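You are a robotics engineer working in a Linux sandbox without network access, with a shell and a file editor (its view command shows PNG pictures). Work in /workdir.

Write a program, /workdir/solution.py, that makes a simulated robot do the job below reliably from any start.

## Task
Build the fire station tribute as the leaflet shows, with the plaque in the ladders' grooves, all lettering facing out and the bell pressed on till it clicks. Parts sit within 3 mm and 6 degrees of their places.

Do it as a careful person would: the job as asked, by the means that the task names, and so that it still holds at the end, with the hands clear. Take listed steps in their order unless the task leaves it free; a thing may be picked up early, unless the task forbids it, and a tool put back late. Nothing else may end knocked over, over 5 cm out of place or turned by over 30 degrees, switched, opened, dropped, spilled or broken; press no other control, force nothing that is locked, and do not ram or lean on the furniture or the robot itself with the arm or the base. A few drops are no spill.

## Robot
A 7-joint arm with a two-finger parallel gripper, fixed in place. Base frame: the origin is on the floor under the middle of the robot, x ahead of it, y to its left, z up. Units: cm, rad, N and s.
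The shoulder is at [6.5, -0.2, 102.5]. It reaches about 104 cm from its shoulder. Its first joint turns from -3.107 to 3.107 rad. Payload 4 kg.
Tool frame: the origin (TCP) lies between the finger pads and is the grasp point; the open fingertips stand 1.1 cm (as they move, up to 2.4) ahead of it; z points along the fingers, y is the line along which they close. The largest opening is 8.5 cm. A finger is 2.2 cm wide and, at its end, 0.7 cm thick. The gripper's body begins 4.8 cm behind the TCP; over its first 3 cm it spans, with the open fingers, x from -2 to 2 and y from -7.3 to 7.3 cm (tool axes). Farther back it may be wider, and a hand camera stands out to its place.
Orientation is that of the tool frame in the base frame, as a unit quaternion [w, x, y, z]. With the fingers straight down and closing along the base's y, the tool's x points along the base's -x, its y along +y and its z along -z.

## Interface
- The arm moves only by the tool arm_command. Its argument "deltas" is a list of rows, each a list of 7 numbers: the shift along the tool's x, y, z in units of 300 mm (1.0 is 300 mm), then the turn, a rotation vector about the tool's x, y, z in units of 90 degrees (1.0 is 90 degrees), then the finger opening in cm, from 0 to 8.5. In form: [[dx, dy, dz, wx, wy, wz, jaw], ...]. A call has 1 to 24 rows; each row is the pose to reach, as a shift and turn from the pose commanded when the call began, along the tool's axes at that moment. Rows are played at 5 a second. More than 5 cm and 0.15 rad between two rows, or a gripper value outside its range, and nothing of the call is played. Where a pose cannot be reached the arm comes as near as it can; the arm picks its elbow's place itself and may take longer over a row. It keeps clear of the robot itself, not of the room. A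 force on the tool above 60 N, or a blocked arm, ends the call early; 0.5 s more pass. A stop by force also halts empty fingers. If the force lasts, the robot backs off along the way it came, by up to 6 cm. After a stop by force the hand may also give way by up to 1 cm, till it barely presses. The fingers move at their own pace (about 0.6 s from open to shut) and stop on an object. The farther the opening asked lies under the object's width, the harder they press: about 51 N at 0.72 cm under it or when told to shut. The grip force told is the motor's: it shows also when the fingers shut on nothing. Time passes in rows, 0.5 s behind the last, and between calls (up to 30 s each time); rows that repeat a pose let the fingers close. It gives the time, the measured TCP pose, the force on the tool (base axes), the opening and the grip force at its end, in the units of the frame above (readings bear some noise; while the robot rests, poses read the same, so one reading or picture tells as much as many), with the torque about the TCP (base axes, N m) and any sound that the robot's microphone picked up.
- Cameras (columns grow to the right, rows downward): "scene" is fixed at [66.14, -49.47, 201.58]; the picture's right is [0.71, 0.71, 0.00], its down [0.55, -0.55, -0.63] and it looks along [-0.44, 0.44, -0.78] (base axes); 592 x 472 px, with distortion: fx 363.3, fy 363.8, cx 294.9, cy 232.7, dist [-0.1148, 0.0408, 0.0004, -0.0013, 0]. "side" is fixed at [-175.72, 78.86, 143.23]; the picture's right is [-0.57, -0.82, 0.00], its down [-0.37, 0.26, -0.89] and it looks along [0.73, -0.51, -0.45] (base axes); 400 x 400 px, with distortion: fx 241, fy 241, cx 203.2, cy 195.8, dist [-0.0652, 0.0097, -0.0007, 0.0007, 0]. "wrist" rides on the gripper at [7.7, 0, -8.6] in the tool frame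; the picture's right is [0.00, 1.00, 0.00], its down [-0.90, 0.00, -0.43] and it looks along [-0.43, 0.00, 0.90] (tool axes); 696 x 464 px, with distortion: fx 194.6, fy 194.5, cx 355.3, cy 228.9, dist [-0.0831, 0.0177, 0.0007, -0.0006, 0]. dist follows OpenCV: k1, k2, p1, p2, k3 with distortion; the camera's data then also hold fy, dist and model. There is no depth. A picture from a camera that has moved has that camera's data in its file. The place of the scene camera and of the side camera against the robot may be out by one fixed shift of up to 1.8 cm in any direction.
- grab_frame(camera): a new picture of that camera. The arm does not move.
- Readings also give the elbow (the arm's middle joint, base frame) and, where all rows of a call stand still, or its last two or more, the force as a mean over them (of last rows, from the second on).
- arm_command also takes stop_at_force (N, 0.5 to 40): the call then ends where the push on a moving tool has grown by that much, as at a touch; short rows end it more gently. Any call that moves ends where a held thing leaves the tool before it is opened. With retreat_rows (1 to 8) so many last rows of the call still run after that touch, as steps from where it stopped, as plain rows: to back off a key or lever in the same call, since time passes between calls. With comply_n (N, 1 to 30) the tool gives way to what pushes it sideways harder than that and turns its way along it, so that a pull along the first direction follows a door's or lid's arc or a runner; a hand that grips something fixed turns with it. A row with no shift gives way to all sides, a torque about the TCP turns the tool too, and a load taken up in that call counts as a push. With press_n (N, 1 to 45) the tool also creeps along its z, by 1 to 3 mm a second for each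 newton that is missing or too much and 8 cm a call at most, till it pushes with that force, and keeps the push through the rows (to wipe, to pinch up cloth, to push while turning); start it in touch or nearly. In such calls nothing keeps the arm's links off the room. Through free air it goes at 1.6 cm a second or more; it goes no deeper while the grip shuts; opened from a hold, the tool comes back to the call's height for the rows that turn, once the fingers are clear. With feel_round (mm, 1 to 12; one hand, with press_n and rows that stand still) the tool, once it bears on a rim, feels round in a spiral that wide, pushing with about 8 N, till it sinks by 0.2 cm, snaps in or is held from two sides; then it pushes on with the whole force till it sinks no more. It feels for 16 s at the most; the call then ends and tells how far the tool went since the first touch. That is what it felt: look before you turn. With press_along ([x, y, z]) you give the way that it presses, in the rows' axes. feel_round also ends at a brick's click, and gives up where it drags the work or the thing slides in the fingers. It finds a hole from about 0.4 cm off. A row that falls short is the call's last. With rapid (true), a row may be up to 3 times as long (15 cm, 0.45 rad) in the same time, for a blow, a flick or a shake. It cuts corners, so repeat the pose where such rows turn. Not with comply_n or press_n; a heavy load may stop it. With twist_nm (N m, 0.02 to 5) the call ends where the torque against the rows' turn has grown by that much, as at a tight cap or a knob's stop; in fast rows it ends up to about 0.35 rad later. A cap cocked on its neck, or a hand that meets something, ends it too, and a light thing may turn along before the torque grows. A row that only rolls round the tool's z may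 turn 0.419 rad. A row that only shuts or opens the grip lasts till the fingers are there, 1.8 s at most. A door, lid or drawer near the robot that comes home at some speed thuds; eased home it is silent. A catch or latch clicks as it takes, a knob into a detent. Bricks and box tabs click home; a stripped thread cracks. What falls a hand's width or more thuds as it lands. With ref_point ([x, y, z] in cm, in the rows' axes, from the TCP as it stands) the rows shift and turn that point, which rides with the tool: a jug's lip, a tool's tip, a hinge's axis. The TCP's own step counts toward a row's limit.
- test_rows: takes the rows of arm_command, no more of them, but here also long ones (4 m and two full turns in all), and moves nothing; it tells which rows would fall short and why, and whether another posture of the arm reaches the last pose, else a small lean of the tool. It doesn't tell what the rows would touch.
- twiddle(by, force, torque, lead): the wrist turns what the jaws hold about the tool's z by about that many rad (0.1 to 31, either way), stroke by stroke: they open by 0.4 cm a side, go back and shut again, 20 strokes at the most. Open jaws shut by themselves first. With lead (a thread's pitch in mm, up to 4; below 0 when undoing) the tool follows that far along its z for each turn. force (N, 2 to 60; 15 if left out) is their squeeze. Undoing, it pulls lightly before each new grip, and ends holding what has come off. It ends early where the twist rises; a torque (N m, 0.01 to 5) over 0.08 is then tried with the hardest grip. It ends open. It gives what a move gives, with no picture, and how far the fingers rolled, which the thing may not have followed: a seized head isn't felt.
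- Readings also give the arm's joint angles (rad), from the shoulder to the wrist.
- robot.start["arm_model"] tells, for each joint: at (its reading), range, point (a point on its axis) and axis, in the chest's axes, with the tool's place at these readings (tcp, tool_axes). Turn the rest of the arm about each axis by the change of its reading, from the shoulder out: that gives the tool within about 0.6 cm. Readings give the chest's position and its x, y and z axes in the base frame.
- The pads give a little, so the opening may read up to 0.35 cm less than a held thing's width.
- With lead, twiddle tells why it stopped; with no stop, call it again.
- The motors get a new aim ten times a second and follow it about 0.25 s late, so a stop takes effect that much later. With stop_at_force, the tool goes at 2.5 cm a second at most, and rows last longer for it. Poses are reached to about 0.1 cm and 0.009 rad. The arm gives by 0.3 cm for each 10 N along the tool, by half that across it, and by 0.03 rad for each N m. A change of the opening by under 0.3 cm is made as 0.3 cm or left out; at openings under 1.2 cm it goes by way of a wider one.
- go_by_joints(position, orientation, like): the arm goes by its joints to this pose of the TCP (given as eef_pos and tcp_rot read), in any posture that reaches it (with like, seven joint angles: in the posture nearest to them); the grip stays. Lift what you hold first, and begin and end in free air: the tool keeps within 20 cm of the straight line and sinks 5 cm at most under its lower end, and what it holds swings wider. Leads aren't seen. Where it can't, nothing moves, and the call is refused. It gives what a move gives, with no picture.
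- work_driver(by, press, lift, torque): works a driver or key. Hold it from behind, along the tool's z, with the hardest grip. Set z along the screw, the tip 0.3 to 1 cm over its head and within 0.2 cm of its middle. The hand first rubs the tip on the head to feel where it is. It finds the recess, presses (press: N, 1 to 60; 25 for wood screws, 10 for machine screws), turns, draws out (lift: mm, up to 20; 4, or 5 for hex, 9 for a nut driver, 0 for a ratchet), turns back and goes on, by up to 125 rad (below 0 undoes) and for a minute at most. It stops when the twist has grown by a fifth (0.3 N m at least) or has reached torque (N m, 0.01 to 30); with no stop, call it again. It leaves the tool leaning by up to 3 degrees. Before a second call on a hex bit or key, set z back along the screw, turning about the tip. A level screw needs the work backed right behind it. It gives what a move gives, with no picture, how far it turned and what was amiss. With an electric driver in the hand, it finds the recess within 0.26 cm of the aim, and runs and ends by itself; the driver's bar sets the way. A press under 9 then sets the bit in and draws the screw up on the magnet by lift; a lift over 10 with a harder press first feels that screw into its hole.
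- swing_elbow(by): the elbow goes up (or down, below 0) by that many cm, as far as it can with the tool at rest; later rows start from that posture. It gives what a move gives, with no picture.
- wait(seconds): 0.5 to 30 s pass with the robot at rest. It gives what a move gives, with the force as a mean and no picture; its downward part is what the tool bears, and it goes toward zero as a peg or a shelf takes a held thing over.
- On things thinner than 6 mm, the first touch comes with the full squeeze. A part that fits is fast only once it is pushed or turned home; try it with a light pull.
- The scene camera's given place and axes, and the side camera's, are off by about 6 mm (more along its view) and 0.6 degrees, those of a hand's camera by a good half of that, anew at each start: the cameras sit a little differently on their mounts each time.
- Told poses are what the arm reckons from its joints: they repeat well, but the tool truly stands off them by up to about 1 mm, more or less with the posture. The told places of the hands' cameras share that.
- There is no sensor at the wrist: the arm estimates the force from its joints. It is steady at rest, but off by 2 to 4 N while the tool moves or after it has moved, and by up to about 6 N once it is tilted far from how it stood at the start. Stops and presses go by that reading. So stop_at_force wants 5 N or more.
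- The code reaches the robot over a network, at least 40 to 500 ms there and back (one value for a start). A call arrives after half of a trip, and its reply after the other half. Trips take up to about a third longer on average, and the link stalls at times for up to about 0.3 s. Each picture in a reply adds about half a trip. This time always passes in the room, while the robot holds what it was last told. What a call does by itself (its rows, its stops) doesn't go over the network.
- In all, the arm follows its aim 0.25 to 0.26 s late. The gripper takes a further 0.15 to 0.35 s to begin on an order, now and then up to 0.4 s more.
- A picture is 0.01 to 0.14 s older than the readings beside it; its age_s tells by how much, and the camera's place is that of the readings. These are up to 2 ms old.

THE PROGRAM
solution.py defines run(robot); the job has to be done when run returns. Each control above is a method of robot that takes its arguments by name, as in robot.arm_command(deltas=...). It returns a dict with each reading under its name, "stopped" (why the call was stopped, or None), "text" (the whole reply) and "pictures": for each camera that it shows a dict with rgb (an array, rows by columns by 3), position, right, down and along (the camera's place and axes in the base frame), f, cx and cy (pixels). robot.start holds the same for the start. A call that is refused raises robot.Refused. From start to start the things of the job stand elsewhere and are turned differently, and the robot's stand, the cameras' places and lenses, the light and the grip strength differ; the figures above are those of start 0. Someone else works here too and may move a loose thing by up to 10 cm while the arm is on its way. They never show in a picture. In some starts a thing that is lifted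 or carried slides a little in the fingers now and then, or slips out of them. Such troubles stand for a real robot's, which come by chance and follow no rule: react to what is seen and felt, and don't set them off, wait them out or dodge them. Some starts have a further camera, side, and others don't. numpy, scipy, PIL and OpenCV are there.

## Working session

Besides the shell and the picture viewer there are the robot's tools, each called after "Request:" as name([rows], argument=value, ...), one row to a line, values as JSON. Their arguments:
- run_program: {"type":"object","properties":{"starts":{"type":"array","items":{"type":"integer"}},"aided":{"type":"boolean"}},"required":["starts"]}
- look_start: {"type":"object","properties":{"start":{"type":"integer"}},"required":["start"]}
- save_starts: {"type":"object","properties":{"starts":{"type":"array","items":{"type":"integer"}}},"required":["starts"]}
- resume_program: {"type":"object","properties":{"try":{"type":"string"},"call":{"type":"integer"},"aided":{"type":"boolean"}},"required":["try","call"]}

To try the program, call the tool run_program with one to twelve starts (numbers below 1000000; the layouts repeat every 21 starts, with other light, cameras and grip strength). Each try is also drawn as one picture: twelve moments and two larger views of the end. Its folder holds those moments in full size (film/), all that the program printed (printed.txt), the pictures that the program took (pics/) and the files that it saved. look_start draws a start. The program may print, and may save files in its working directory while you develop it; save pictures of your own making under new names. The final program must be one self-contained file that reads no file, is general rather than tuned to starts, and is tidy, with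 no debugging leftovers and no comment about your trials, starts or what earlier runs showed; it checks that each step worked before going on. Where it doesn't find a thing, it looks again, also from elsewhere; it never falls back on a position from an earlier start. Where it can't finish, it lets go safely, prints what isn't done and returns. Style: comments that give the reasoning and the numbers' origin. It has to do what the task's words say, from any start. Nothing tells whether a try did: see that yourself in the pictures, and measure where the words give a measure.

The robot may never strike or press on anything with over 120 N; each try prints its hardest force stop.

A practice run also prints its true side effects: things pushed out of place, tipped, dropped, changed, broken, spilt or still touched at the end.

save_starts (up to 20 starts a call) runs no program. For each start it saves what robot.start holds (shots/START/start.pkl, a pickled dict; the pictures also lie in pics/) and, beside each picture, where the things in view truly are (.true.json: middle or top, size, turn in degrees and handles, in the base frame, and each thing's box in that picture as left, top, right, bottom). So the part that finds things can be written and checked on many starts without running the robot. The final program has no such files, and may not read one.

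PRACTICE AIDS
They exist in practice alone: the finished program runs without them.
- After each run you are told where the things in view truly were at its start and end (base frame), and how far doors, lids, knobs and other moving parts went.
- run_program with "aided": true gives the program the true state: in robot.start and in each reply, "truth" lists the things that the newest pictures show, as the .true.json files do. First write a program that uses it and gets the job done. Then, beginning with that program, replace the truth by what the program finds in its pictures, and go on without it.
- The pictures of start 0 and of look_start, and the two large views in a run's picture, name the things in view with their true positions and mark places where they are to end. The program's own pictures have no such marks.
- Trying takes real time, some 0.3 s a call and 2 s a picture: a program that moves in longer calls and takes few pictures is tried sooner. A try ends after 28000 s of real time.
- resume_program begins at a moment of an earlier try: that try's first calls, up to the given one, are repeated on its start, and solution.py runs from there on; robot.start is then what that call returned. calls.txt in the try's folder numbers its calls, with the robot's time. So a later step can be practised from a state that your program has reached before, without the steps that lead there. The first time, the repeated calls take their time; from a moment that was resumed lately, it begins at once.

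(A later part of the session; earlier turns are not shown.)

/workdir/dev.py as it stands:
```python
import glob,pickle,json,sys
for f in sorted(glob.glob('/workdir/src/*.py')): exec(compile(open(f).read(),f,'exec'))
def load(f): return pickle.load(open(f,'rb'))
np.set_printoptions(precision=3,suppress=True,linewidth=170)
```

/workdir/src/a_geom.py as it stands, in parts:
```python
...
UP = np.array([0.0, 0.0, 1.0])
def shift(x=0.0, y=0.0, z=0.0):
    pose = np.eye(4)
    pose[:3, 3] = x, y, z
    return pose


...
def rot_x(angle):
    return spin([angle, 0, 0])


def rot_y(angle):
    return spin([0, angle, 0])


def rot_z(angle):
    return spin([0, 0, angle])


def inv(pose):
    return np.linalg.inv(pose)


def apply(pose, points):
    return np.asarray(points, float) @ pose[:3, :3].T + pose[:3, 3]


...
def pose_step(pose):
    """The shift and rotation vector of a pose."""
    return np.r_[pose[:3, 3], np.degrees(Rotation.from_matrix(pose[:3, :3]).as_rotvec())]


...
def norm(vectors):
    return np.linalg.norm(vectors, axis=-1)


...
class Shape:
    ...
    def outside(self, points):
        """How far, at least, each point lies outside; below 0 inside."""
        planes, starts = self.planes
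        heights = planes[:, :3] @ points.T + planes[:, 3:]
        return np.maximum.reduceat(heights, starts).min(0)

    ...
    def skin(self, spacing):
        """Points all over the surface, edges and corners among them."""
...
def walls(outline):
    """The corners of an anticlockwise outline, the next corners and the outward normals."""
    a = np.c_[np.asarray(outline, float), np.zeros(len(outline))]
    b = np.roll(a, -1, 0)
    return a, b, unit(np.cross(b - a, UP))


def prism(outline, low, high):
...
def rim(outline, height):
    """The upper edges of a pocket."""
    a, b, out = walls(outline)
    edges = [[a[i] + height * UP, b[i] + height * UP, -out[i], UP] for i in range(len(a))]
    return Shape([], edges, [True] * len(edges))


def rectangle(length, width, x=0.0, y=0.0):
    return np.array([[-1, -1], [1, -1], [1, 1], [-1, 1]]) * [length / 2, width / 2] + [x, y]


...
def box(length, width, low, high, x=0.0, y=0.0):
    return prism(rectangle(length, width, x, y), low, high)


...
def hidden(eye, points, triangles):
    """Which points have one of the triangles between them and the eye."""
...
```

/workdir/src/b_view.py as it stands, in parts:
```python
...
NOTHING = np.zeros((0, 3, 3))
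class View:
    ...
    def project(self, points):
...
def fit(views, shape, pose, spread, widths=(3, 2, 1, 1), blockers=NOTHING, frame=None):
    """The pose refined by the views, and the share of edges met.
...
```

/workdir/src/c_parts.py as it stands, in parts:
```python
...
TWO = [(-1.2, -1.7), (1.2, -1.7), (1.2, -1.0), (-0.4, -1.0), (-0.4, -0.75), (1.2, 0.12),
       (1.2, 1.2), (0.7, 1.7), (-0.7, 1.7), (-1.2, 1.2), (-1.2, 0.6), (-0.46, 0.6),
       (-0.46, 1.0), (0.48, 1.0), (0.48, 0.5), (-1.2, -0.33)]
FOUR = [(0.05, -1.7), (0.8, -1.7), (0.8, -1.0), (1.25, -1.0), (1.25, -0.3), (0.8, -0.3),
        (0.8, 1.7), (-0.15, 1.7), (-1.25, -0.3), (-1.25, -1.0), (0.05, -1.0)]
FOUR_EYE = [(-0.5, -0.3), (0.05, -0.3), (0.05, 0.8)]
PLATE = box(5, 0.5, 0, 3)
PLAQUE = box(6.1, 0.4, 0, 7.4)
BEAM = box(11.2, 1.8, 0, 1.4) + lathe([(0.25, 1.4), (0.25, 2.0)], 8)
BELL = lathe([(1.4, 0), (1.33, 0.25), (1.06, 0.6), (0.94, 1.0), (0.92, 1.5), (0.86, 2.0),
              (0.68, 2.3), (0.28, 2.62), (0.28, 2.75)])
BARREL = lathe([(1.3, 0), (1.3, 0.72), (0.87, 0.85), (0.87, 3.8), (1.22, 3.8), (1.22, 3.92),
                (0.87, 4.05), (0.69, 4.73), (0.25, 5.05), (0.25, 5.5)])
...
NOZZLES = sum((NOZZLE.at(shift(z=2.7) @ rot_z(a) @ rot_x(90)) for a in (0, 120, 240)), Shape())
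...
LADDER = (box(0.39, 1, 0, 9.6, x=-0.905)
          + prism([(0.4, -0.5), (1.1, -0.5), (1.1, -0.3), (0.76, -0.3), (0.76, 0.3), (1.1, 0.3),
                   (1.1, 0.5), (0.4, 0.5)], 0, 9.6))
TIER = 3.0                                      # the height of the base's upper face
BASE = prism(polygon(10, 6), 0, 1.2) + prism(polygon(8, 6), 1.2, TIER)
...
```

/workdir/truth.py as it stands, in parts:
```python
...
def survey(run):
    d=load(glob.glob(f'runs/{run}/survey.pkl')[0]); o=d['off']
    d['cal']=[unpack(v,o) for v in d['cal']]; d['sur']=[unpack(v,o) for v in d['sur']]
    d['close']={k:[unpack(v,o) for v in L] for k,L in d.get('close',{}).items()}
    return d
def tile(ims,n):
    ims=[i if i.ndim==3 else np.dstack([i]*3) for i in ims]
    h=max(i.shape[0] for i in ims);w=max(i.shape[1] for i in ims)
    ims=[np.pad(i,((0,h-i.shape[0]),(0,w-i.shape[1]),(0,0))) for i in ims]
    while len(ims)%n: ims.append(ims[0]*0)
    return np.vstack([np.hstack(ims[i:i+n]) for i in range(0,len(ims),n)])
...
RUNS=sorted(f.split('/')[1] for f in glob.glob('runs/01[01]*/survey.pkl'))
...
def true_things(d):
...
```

View /workdir/pics/m.png

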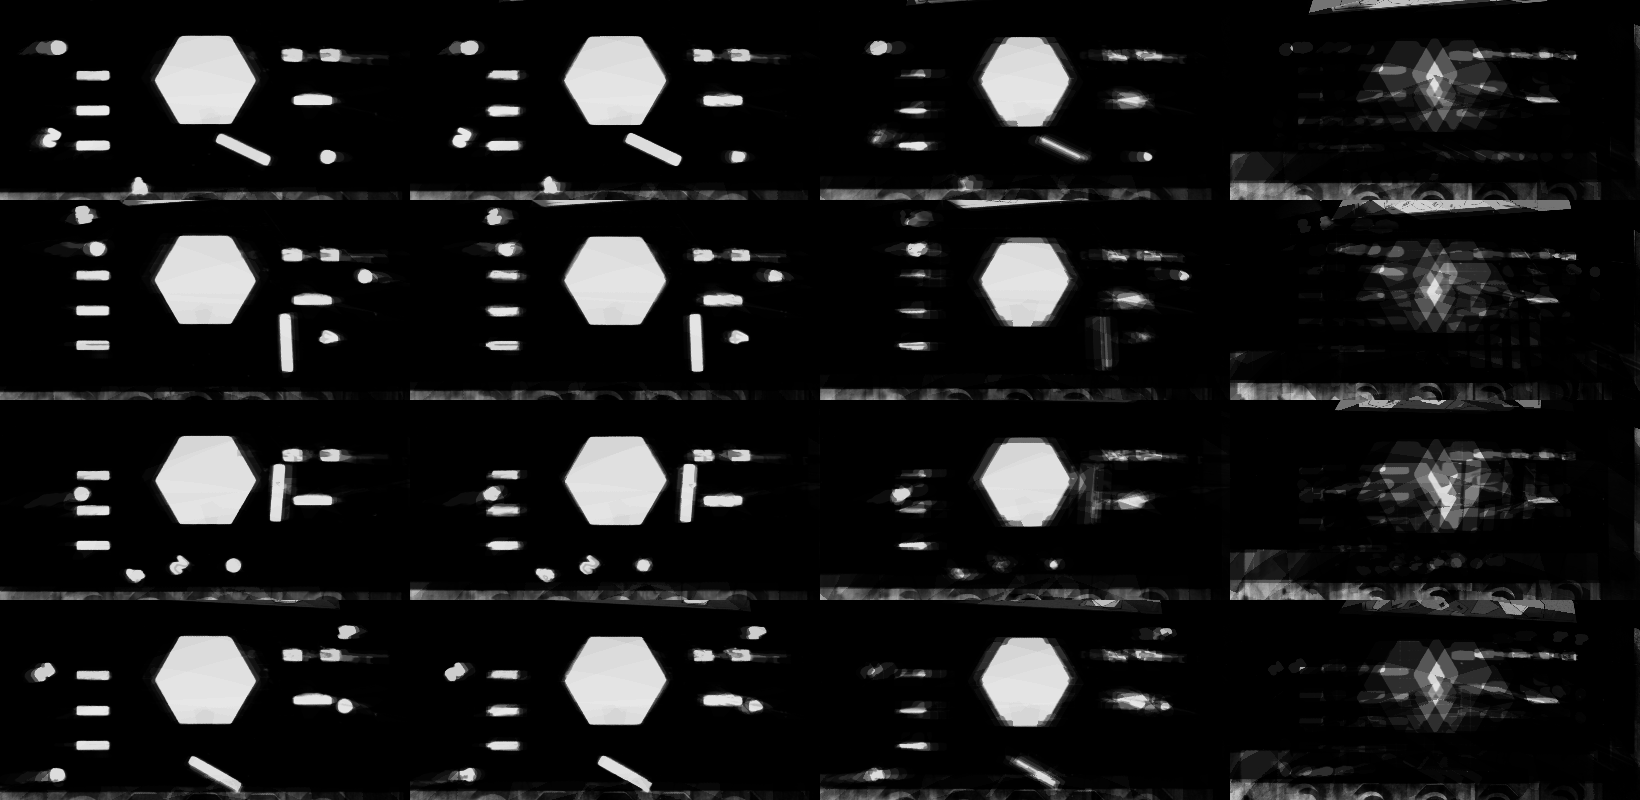

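```bash
cd /workdir; cat >> src/c_parts.py <<'E'
BOARD = box(76, 33, -0.9, 0)                    # the base stands 4 cm behind its middle


def holder(length, width, height):
    """A wooden stand; its part stands on the board, in a slot that leaves 5 mm walls."""
    return box(length, width, 0, height) + rim(rectangle(length - 1, width - 1), height)


def turns(step):
    return [rot_z(angle) for angle in range(0, 360, step)]


class Grip:
    """Two opposite faces to hold a part by.

    In the grip's frame the fingers close along y.  The pads can bear on the patch (x from, x to,
    z from, z to), and the fingers are aimed at one of the heights on its middle line.
    """

    def __init__(self, turn, width, patch, heights):
        self.frame, self.width = rot_z(turn), width
        x, z = np.meshgrid(np.linspace(*patch[:2], 15), np.linspace(*patch[2:], 31))
        self.patch = apply(self.frame, np.c_[x.ravel(), np.zeros(x.size), z.ravel()])
        self.area = (patch[1] - patch[0]) * (patch[3] - patch[2])
        self.aims = [self.frame @ shift((patch[0] + patch[1]) / 2, 0, z) for z in heights]


class Part:
    """One part: its look, its place in the tribute, and what is known of it now.

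    home is its seated pose in the base's frame and depth how far it goes down into its seat;
    twins are the turns that leave it looking the same.
    """

    def __init__(self, name, shape, colour, home, depth, grips, twins=(np.eye(4),), stand=None):
        self.name, self.shape, self.colour, self.stand = name, shape, colour, stand
        self.home, self.depth, self.grips, self.twins = home, depth, grips, list(twins)
        low, high = shape.corners.min(0), shape.corners.max(0)
        self.middle, self.size = (low + high) / 2, high - low
        self.bulk = box(*self.size[:2], low[2], high[2], *self.middle[:2])
        self.pose = None
        self.placed = False

    @property
    def centre(self):
        return apply(self.pose, self.middle)

    def apart(self, a, b):
        """How far its corners lie apart in two poses, at most, twins counting as the same."""
        corners = self.bulk.corners
        return min(norm(apply(a @ twin, corners) - apply(b, corners)).max() for twin in self.twins)


PLATE_STAND, LADDER_STAND = holder(6.17, 1.67, 0.65), holder(3.33, 2.15, 1.2)
PLAQUE_STAND = holder(7.3, 1.52, 1.35)


def kit():
    """The parts in the order of the leaflet's steps, with the places that it shows."""
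    plates = [Part(f"{colour} name plate", PLATE, colour, rot_z(side) @ shift(0, -7.57, 0.5), 0.7,
                   [Grip(0, 0.5, (-2.5, 2.5, 0, 3), [2.4]),
                    Grip(90, 5, (-0.25, 0.25, 0, 3), [2.4])], stand=PLATE_STAND)
              for colour, side in (("black", -60), ("gold", 0), ("white", 60))]
    two = Part("digit 2", prism(TWO, 0, 1.4), "gold", shift(-1.61, -4.2, 2.6), 0.4,
               [Grip(0, 3.4, (-0.7, 0.7, 0, 1.4), [1]), Grip(90, 2.4, (-1.35, 0.85, 0, 1.4), [1])])
    four = Part("digit 4", prism(FOUR, 0, 1.4) + rim(FOUR_EYE, 1.4), "gold",
                shift(1.63, -4.2, 2.6), 0.4,
                [Grip(0, 3.4, (0.05, 0.8, 0, 1.4), [1]), Grip(90, 2.5, (-1, -0.3, 0, 1.4), [1])])
    hydrant = Part("hydrant", BARREL + NOZZLES, "gold", shift(-5.2, -1.8, 2.4), 0.6,
                   [Grip(turn, 2.44, (-0.3, 0.3, 3.7, 4), [3.85]) for turn in range(0, 180, 15)],
                   turns(120))
    ladders = [Part(f"{side} ladder", LADDER, "grey", shift(x, 1.6, 1.6) @ rot_z(turn), 1.4,
                    [Grip(0, 1, (-1.1, 1.1, 0, 9.6), [8.6, 7, 5.8]),
                     Grip(90, 2.2, (-0.5, 0.5, 0, 9.6), [8.6, 7, 5.8])], stand=LADDER_STAND)
               for side, x, turn in (("left", -3.9, 0), ("right", 3.9, 180))]
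    plaque = Part("plaque", PLAQUE, "black", shift(0, 1.6, TIER), 8.2,
                  [Grip(0, 0.4, (-3, 3, 0, 7.4), [6, 4.8, 3.6]),
                   Grip(90, 6.1, (-0.2, 0.2, 0, 7.4), [6.4, 5])], stand=PLAQUE_STAND)
    beam = Part("beam", BEAM, "red", shift(0, 1.6, 10.6), 0.6,
                [Grip(0, 1.8, (x - 1.5, x + 1.5, 0, 1.4), [0.9]) for x in (0, -2.2, 2.2)],
                turns(180))
    bell = Part("bell", BELL, "gold", shift(0, 1.6, 12.0), 0.6,
                [Grip(turn, 1.86, (-0.3, 0.3, 1, 1.8), [1.4]) for turn in range(0, 180, 15)],
                turns(15))
    return [*plates, two, four, hydrant, *ladders, plaque, beam, bell]
E
cat > src/g_find.py <<'E'


# ---------------------------------------------------------------------------------------------
# Finding parts.  Where all views agree that the board is covered, something stands; poses that
# fill that hull are guessed, and the pictures' edges decide between the guesses.
# ---------------------------------------------------------------------------------------------

CELL = 0.2
LAYERS = {"any": 1, "gold": 2, "red": 3, "black": 4, "white": 5, "grey": 5}
UPRIGHT = [np.eye(4)]
ANY_SIDE = [rot_x(a) for a in (0, 90, 180, 270)] + [rot_y(90), rot_y(-90)]


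def ramp(values, low, high):
    return np.clip((values - low) / (high - low), 0, 1)


def classify(view, board):
    """Layers of the picture: seen at all (not the hand), not bare ground, and each colour.

    Colours are log ratios against the board in the same picture, which cancels exposure and
    colour cast.  On that scale the grey table is 0.3 warm, and a shadow up to 0.8 dark.
    """
    height, width = view.rgb.shape[:2]
    hand = np.zeros((height, width), np.uint8)
    for triangle in np.clip(view.project(view.fingers), -2000, 2000):
        cv2.fillConvexPoly(hand, np.round(triangle).astype(np.int32), 1)
    hand[int(0.8 * height):] = 1
    seen = cv2.dilate(hand, np.ones((5, 5), np.uint8)) == 0
    rays = view.rays(np.mgrid[:height, :width][::-1].reshape(2, -1).T) @ board[:3, :3]
    eye = apply(inv(board), view.eye)
    ground = (eye + rays * eye[2] / np.maximum(-rays[:, 2:], 1e-3)).reshape(height, width, 3)
    on_board = (np.abs(ground[..., :2]) < BOARD.corners.max(0)[:2] - 0.3).all(2)
    red, green, blue = np.log(cv2.GaussianBlur(view.rgb, (0, 0), 0.6) + 8).transpose(2, 0, 1)
    tones = np.array([red - blue, green - (red + blue) / 2, (red + green + blue) / 3])
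    samples = tones[:, on_board & seen] if (on_board & seen).sum() > 500 else tones[:, seen]
    bare = samples[:, samples[0] < np.percentile(samples[0], 20) + 0.15]
    warm, green, light = tones - np.median(bare, 1)[:, None, None]
    vivid = ramp(warm, 0.35, 0.55)
    covered = np.maximum.reduce([np.where(on_board, ramp(warm, 0.1, 0.25), ramp(warm, 0.4, 0.6)),
                                 ramp(-light, 0.6, 1.0), ramp(light, 0.25, 0.45)])
    layers = [np.ones_like(warm), covered, vivid * ramp(green, -0.06, 0.03),
              vivid * ramp(-green, 0.06, 0.2), (1 - vivid) * ramp(-light, 0.4, 0.8),
              (1 - ramp(warm, 0.5, 0.7)) * ramp(light, -0.4, 0) * ramp(warm, 0.05, 0.2)]
    return [(layer * seen).astype(np.float32) for layer in layers]


def votes(views, points, colours):
    """For a 2-D array of points, the share of views that show each colour there, and how many
    views see the point.  Near views count more."""
    total, count = 0, 0
    for view in views:
        pixels = view.project(points).astype(np.float32)
        shares = np.array([cv2.remap(view.layers[i], pixels, None, cv2.INTER_LINEAR)
                           for i in [0] + [LAYERS[colour] for colour in colours]])
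        total, count = total + shares / norm(points - view.eye), count + shares[0]
    return total[1:] / (total[0] + 1e-4), count


class Ground:
    """A height map round a spot, in the board's frame, and the hull that views carve over it."""

    def __init__(self, views, board, things, spot, half, height):
        self.board, self.low = board, np.r_[np.asarray(spot) - half, -1.0]
        x, y, z = (np.arange(a, b, CELL) for a, b in zip(self.low, np.r_[np.add(spot, half), height]))
        self.floor = np.full((len(x), len(y)), BOARD.corners[:, 2].min(), np.float32)
        for shape, pose in [(BOARD, board), *things]:
            for block in shape.blocks:
                block = apply(inv(board) @ pose, block)
                outline = cv2.convexHull(((block - self.low)[:, 1::-1] / CELL).astype(np.float32))
                top = np.full_like(self.floor, -9)
                cv2.fillConvexPoly(top, np.round(outline).astype(np.int32), block[:, 2].max())
                self.floor = np.maximum(self.floor, top)
        self.views, self.cells = views, np.stack(np.meshgrid(x, y, z, indexing="ij"), -1)

    def carve(self, cells, colour):
        points = apply(self.board, cells.reshape(len(cells), -1, 3))
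        (covered, tinted), count = votes(self.views, points, ["any", colour])
        hull = covered ** 3 * ramp(tinted, 0.1, 0.6) * ramp(count, 1, 2)
        return hull.reshape(cells.shape[:-1])

    def footprints(self, colour="any"):
        """Unexplained patches just over the floor, each as the (x, y) of its cells."""
        cells = self.cells[:, :, 0].copy()
        cells[..., 2] = np.maximum(self.floor, -0.5) + 0.35
        # The hull is a little wider than a known thing, so its surroundings are left out too.
        steps = cv2.morphologyEx(np.maximum(self.floor, 0), cv2.MORPH_GRADIENT, np.ones((5, 5)))
        mask = (self.carve(cells, colour) > 0.5) & (steps < 0.3)
        if colour in ("any", "red"):
            mask &= self.floor < 0.3
        mask = cv2.morphologyEx(mask.astype(np.uint8), cv2.MORPH_OPEN, np.ones((3, 3), np.uint8))
        count, labels = cv2.connectedComponents(mask)
        patches = [cells[labels == label][:, :2] for label in range(1, count)]
        return [patch for patch in patches if len(patch) * CELL ** 2 > 1.0]

    @lru_cache(None)
    def hull(self, colour):
        return self.carve(self.cells, colour) * (self.cells[..., 2] > self.floor[..., None])

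    def guesses(self, shape, colour, spots, rests, lean, differ, count):
        """The distinct poses that best fill the hull, as (score, pose): a random search.

        Each lies on one of its rests over one of the spots, leaning by that many degrees at most,
        and is let down till it touches the floor.
        """
        random = np.random.default_rng(0)
        low, high = shape.corners.min(0), shape.corners.max(0)
        inner = random.permutation(shape.skin(0.3))[:150]
        cloud = random.uniform(low - 0.7, high + 0.7, (4000, 3))
        outer = cloud[np.abs(shape.outside(cloud) - 0.55) < 0.2][:120]
        points = (np.r_[inner, outer] - (low + high) / 2).astype(np.float32)
        hull, last = self.hull(colour), np.array(self.cells.shape[:3]) - 1

        def rate(rows):
            turn = (Rotation.from_rotvec(np.radians(rows[:, 2:5] * [1, 1, 0]))
                    * Rotation.from_rotvec(np.radians(rows[:, 2:5] * [0, 0, 1]))).as_matrix()
            turn = turn @ np.array(rests)[rows[:, 5].astype(int), :3, :3]
            placed = points @ turn.transpose(0, 2, 1).astype(np.float32)
            i, j = (np.clip((placed[..., k] + (rows[:, k:k + 1] - self.low[k])) / CELL + 0.5,
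                            0, last[k]).astype(int) for k in (0, 1))
            lift = (self.floor[i, j] - placed[..., 2])[:, :len(inner)].max(1)
            k = np.clip((placed[..., 2] + lift[:, None] - self.low[2]) / CELL + 0.5, 0, last[2])
            filled = hull[i, j, k.astype(int)]
            poses = np.tile(np.eye(4), (len(rows), 1, 1))
            poses[:, :3, :3], poses[:, :3, 3] = turn, np.c_[rows[:, :2], lift]
            score = filled[:, :len(inner)].mean(1) - 0.6 * filled[:, len(inner):].mean(1)
            return score, self.board @ poses @ shift(*-(low + high) / 2)

        size = int(1500 * len(rests) * (1 + lean / 10))
        rows = np.c_[random.choice(spots, size), random.uniform(-lean, lean, (size, 2)),
                     random.uniform(0, 360, size), random.integers(len(rests), size=size)]
        for spread in (1, 0.5, 0):
            score, poses = rate(rows)
            kept = []
            for i in np.argsort(-score)[:40 * count]:
                if len(kept) < count and all(differ(poses[i], poses[k]) for k in kept):
                    kept.append(i)
            if spread:
                noise = random.normal(size=(100, 1, 6)) * [0.3, 0.3, lean / 6, lean / 6, 8, 0]
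                rows = np.r_[rows[kept], (rows[kept] + spread * noise).reshape(-1, 6)]
        return [(score[i], poses[i]) for i in kept]


def tint(views, shape, pose, colour, blockers):
    """The share of the shape's visible surface that shows the colour, and how much was seen."""
    points = apply(pose, shape.skin(0.5))
    total = np.zeros(2)
    for view in views:
        shown = points[~hidden(view.eye, points, blockers)]
        if len(shown):
            shares, seen = votes([view], shown[None], [colour])
            total += (shares[0] * seen).sum(), seen.sum()
    return total[0] / (total[1] + 1e-6), total[1] / len(points)


def best_views(views, point, count):
    """The nearest views that show the point."""
    shown = [view for view in views if votes([view], point[None, None], [])[1][0, 0] > 0.5]
    return sorted(shown, key=lambda view: norm(view.eye - point))[:count]
E
cat > t10.py <<'E'
from truth import *
import time
def tri(things): return np.concatenate([NOTHING]+[apply(p,s.triangles) for s,p in things])
for r in RUNS[:int(sys.argv[1])]:
    d=survey(r); B=d['base']; t=time.time(); V=d['sur']; TT=true_things(d)
    board=B@shift(0,-4)
    board,met=fit(V,BOARD,board,[1,1,0,0,0,2],(6,4,2,1),apply(B,BASE.triangles)); print(r,'board',pose_step(inv(B)@board),round(met,2))
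    for v in V: v.layers=classify(v,board)
    things=[(BASE,B)]
    F=Ground(V,board,things,(0,0),(41,19),0).footprints()
    print(len(F),round(time.time()-t,1))
    parts=kit(); P={p.name:p for p in parts}
    kinds=[('plate',PLATE_STAND,PLATE_STAND+PLATE,'gold',turns(180)),('ladder',LADDER_STAND,LADDER_STAND+LADDER,'gold',turns(360)),('plaque',PLAQUE_STAND,PLAQUE_STAND+PLAQUE,'gold',turns(180))]
    kinds+=[(n,P[n].shape,P[n].shape,P[n].colour,P[n].twins) for n in ('digit 2','digit 4','hydrant','beam','bell')]
    for f in F:
        c=f.mean(0); w=apply(board,[*c,0]); tn=min(TT,key=lambda t:norm(t[2][:3,3]-w))
        vs=best_views(V,w+UP,6)
        G=Ground(vs,board,things,c,np.abs(f-c).max(0)+3,6.5); o=''
        for n,gs,sh,col,tw in kinds:
            K=Part(n,gs,col,None,0,[],tw)
            gu=G.guesses(gs,col,f,UPRIGHT,0,lambda a,b:K.apart(a,b)>1,6)
            res=[]
            for sc,p in gu:
                if sc<max(.25,gu[0][0]-.2): continue
                q,met=fit(vs[:4],sh,p,[.3,.3,0,0,0,8],(3,2,1),tri(things)); res.append((met,sc,q))
            if res:
                res.sort(key=lambda r:-r[0]); m,sc,q=res[0]; sec=[x[0] for x in res if K.apart(x[2],q)>1]
                o+=f' {n[-5:]}:{sc:.2f}/{m:.2f}({sec[0] if sec else 0:.2f})'
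        print(f'{tn[0][-12:]:12s} {tn[3]}',o)
    print(round(time.time()-t,1))
E
python t10.py 3
```

```text
010_start2 board [-0.073 -4.077 -0.    -0.    -0.     0.082] 0.29
11 0.6
er two block 0  plate:0.26/0.17(0.17) adder:0.50/0.21(0.20) laque:0.25/0.15(0.15) git 2:0.67/0.67(0.38) git 4:0.56/0.35(0.33) drant:0.30/0.21(0.19) bell:0.50/0.29(0.28)
odel hydrant 0  plate:0.26/0.21(0.18) adder:0.36/0.27(0.21) laque:0.26/0.18(0.17) git 2:0.46/0.27(0.26) git 4:0.48/0.33(0.29) drant:0.76/0.49(0.44) bell:0.58/0.30(0.24)
d name plate 0  plate:0.43/0.70(0.52) adder:0.33/0.25(0.24) laque:0.40/0.34(0.33) git 2:0.43/0.27(0.25) git 4:0.44/0.33(0.31) drant:0.40/0.20(0.19) bell:0.51/0.28(0.26)
e name plate 0  plate:0.37/0.67(0.31) adder:0.30/0.18(0.18) laque:0.30/0.22(0.18) git 2:0.34/0.23(0.22) git 4:0.38/0.32(0.31) bell:0.28/0.32(0.30)
k name plate 0  plate:0.30/0.52(0.00) adder:0.26/0.15(0.00) git 2:0.26/0.23(0.21) git 4:0.31/0.26(0.26) bell:0.27/0.26(0.00)
r four block 30  plate:0.38/0.18(0.18) adder:0.47/0.14(0.14) laque:0.32/0.13(0.13) git 2:0.55/0.20(0.20) git 4:0.63/0.30(0.25) drant:0.36/0.17(0.15) bell:0.53/0.20(0.20)
red top beam 0  beam:0.56/0.70(0.50)
model ladder 0  plate:0.29/0.25(0.21) adder:0.41/0.50(0.42) laque:0.25/0.23(0.00) git 2:0.40/0.28(0.27) git 4:0.43/0.28(0.26) bell:0.41/0.26(0.00)
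ished plaque 0  plate:0.29/0.26(0.24) adder:0.28/0.24(0.21) laque:0.44/0.52(0.26) git 2:0.35/0.23(0.19) git 4:0.40/0.28(0.24) bell:0.25/0.24(0.22)
d model bell 0  adder:0.29/0.16(0.14) git 2:0.37/0.19(0.18) git 4:0.41/0.20(0.19) drant:0.27/0.17(0.16) bell:0.72/0.53(0.00)
model ladder 0  adder:0.37/0.52(0.40) git 2:0.30/0.26(0.26) git 4:0.35/0.28(0.25) drant:0.26/0.18(0.00) bell:0.34/0.22(0.20)
12.8
011_start10 board [-0.085 -5.621  0.     0.     0.     0.138] 0.47
15 0.6
d name plate 0  beam:0.39/0.27(0.25)
d name plate 0  plate:0.74/0.66(0.51) adder:0.52/0.37(0.33) laque:0.72/0.41(0.38) git 2:0.56/0.36(0.33) git 4:0.63/0.38(0.38) drant:0.54/0.29(0.29) bell:0.62/0.35(0.35)
e name plate 0  plate:0.46/0.66(0.28) adder:0.37/0.23(0.23) laque:0.42/0.27(0.22) git 2:0.37/0.23(0.21) git 4:0.48/0.29(0.25) drant:0.34/0.24(0.22) bell:0.41/0.30(0.26)
er two block 0  plate:0.57/0.22(0.21) adder:0.78/0.34(0.28) laque:0.45/0.22(0.22) git 2:0.76/0.64(0.39) git 4:0.72/0.34(0.31) drant:0.53/0.22(0.20) bell:0.64/0.32(0.27)
k name plate 0 
hexagon base 0  beam:0.37/0.14(0.12)
d model bell 0 
d model bell 0  plate:0.37/0.17(0.16) adder:0.48/0.20(0.17) laque:0.32/0.18(0.15) git 2:0.50/0.31(0.28) git 4:0.54/0.27(0.27) drant:0.63/0.23(0.22) bell:0.88/0.47(0.00)
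r four block 0 
red top beam 0  plate:0.56/0.34(0.28) adder:0.47/0.27(0.26) laque:0.49/0.45(0.29) git 2:0.48/0.29(0.23) git 4:0.48/0.28(0.28) drant:0.44/0.28(0.27) beam:0.67/0.59(0.49) bell:0.44/0.26(0.26)
model ladder 0  plate:0.37/0.22(0.22) adder:0.55/0.48(0.42) laque:0.29/0.26(0.21) git 2:0.51/0.24(0.23) git 4:0.55/0.29(0.27) drant:0.37/0.23(0.23) beam:0.33/0.25(0.24) bell:0.44/0.29(0.25)
model ladder 0  plate:0.27/0.22(0.20) adder:0.27/0.36(0.30) git 2:0.26/0.22(0.19) git 4:0.36/0.27(0.27) bell:0.37/0.23(0.00)
r four block 0 
r four block 0 
r four block 0 
13.9
011_start13 board [-0.055 -4.003  0.     0.    -0.    -0.022] 0.42
12 0.6
d name plate 0 
d name plate 0  plate:0.45/0.73(0.55) adder:0.33/0.27(0.27) laque:0.32/0.32(0.29) git 2:0.41/0.33(0.32) git 4:0.47/0.39(0.38) drant:0.34/0.25(0.24) bell:0.45/0.35(0.33)
e name plate 0  plate:0.37/0.78(0.00) adder:0.26/0.23(0.00) git 2:0.29/0.30(0.29) git 4:0.33/0.37(0.35)
k name plate 0  plate:0.30/0.61(0.00) git 2:0.26/0.25(0.00) git 4:0.27/0.31(0.31)
er two block 25  plate:0.37/0.18(0.16) adder:0.48/0.16(0.16) laque:0.35/0.13(0.12) git 2:0.61/0.27(0.25) git 4:0.57/0.25(0.24) drant:0.34/0.18(0.16) bell:0.65/0.24(0.23)
odel hydrant 0  adder:0.34/0.23(0.21) git 2:0.42/0.29(0.27) git 4:0.44/0.30(0.29) drant:0.73/0.49(0.43) bell:0.51/0.28(0.27)
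red top beam 0  beam:0.44/0.78(0.59)
model ladder 0  plate:0.28/0.33(0.29) adder:0.35/0.52(0.43) git 2:0.36/0.33(0.33) git 4:0.42/0.32(0.32) bell:0.35/0.31(0.00)
ished plaque 0  plate:0.25/0.29(0.00) adder:0.25/0.22(0.00) laque:0.37/0.53(0.00) git 2:0.28/0.29(0.25) git 4:0.33/0.27(0.26) bell:0.29/0.22(0.00)
r four block 0  adder:0.32/0.20(0.20) git 2:0.38/0.32(0.31) git 4:0.50/0.73(0.31) bell:0.46/0.32(0.00)
model ladder 0  adder:0.35/0.52(0.43) git 2:0.33/0.29(0.27) git 4:0.34/0.29(0.27) bell:0.30/0.28(0.00)
d model bell 0  adder:0.29/0.17(0.16) git 2:0.36/0.22(0.22) git 4:0.42/0.23(0.23) drant:0.34/0.22(0.21) bell:0.70/0.51(0.00)
11.8
```

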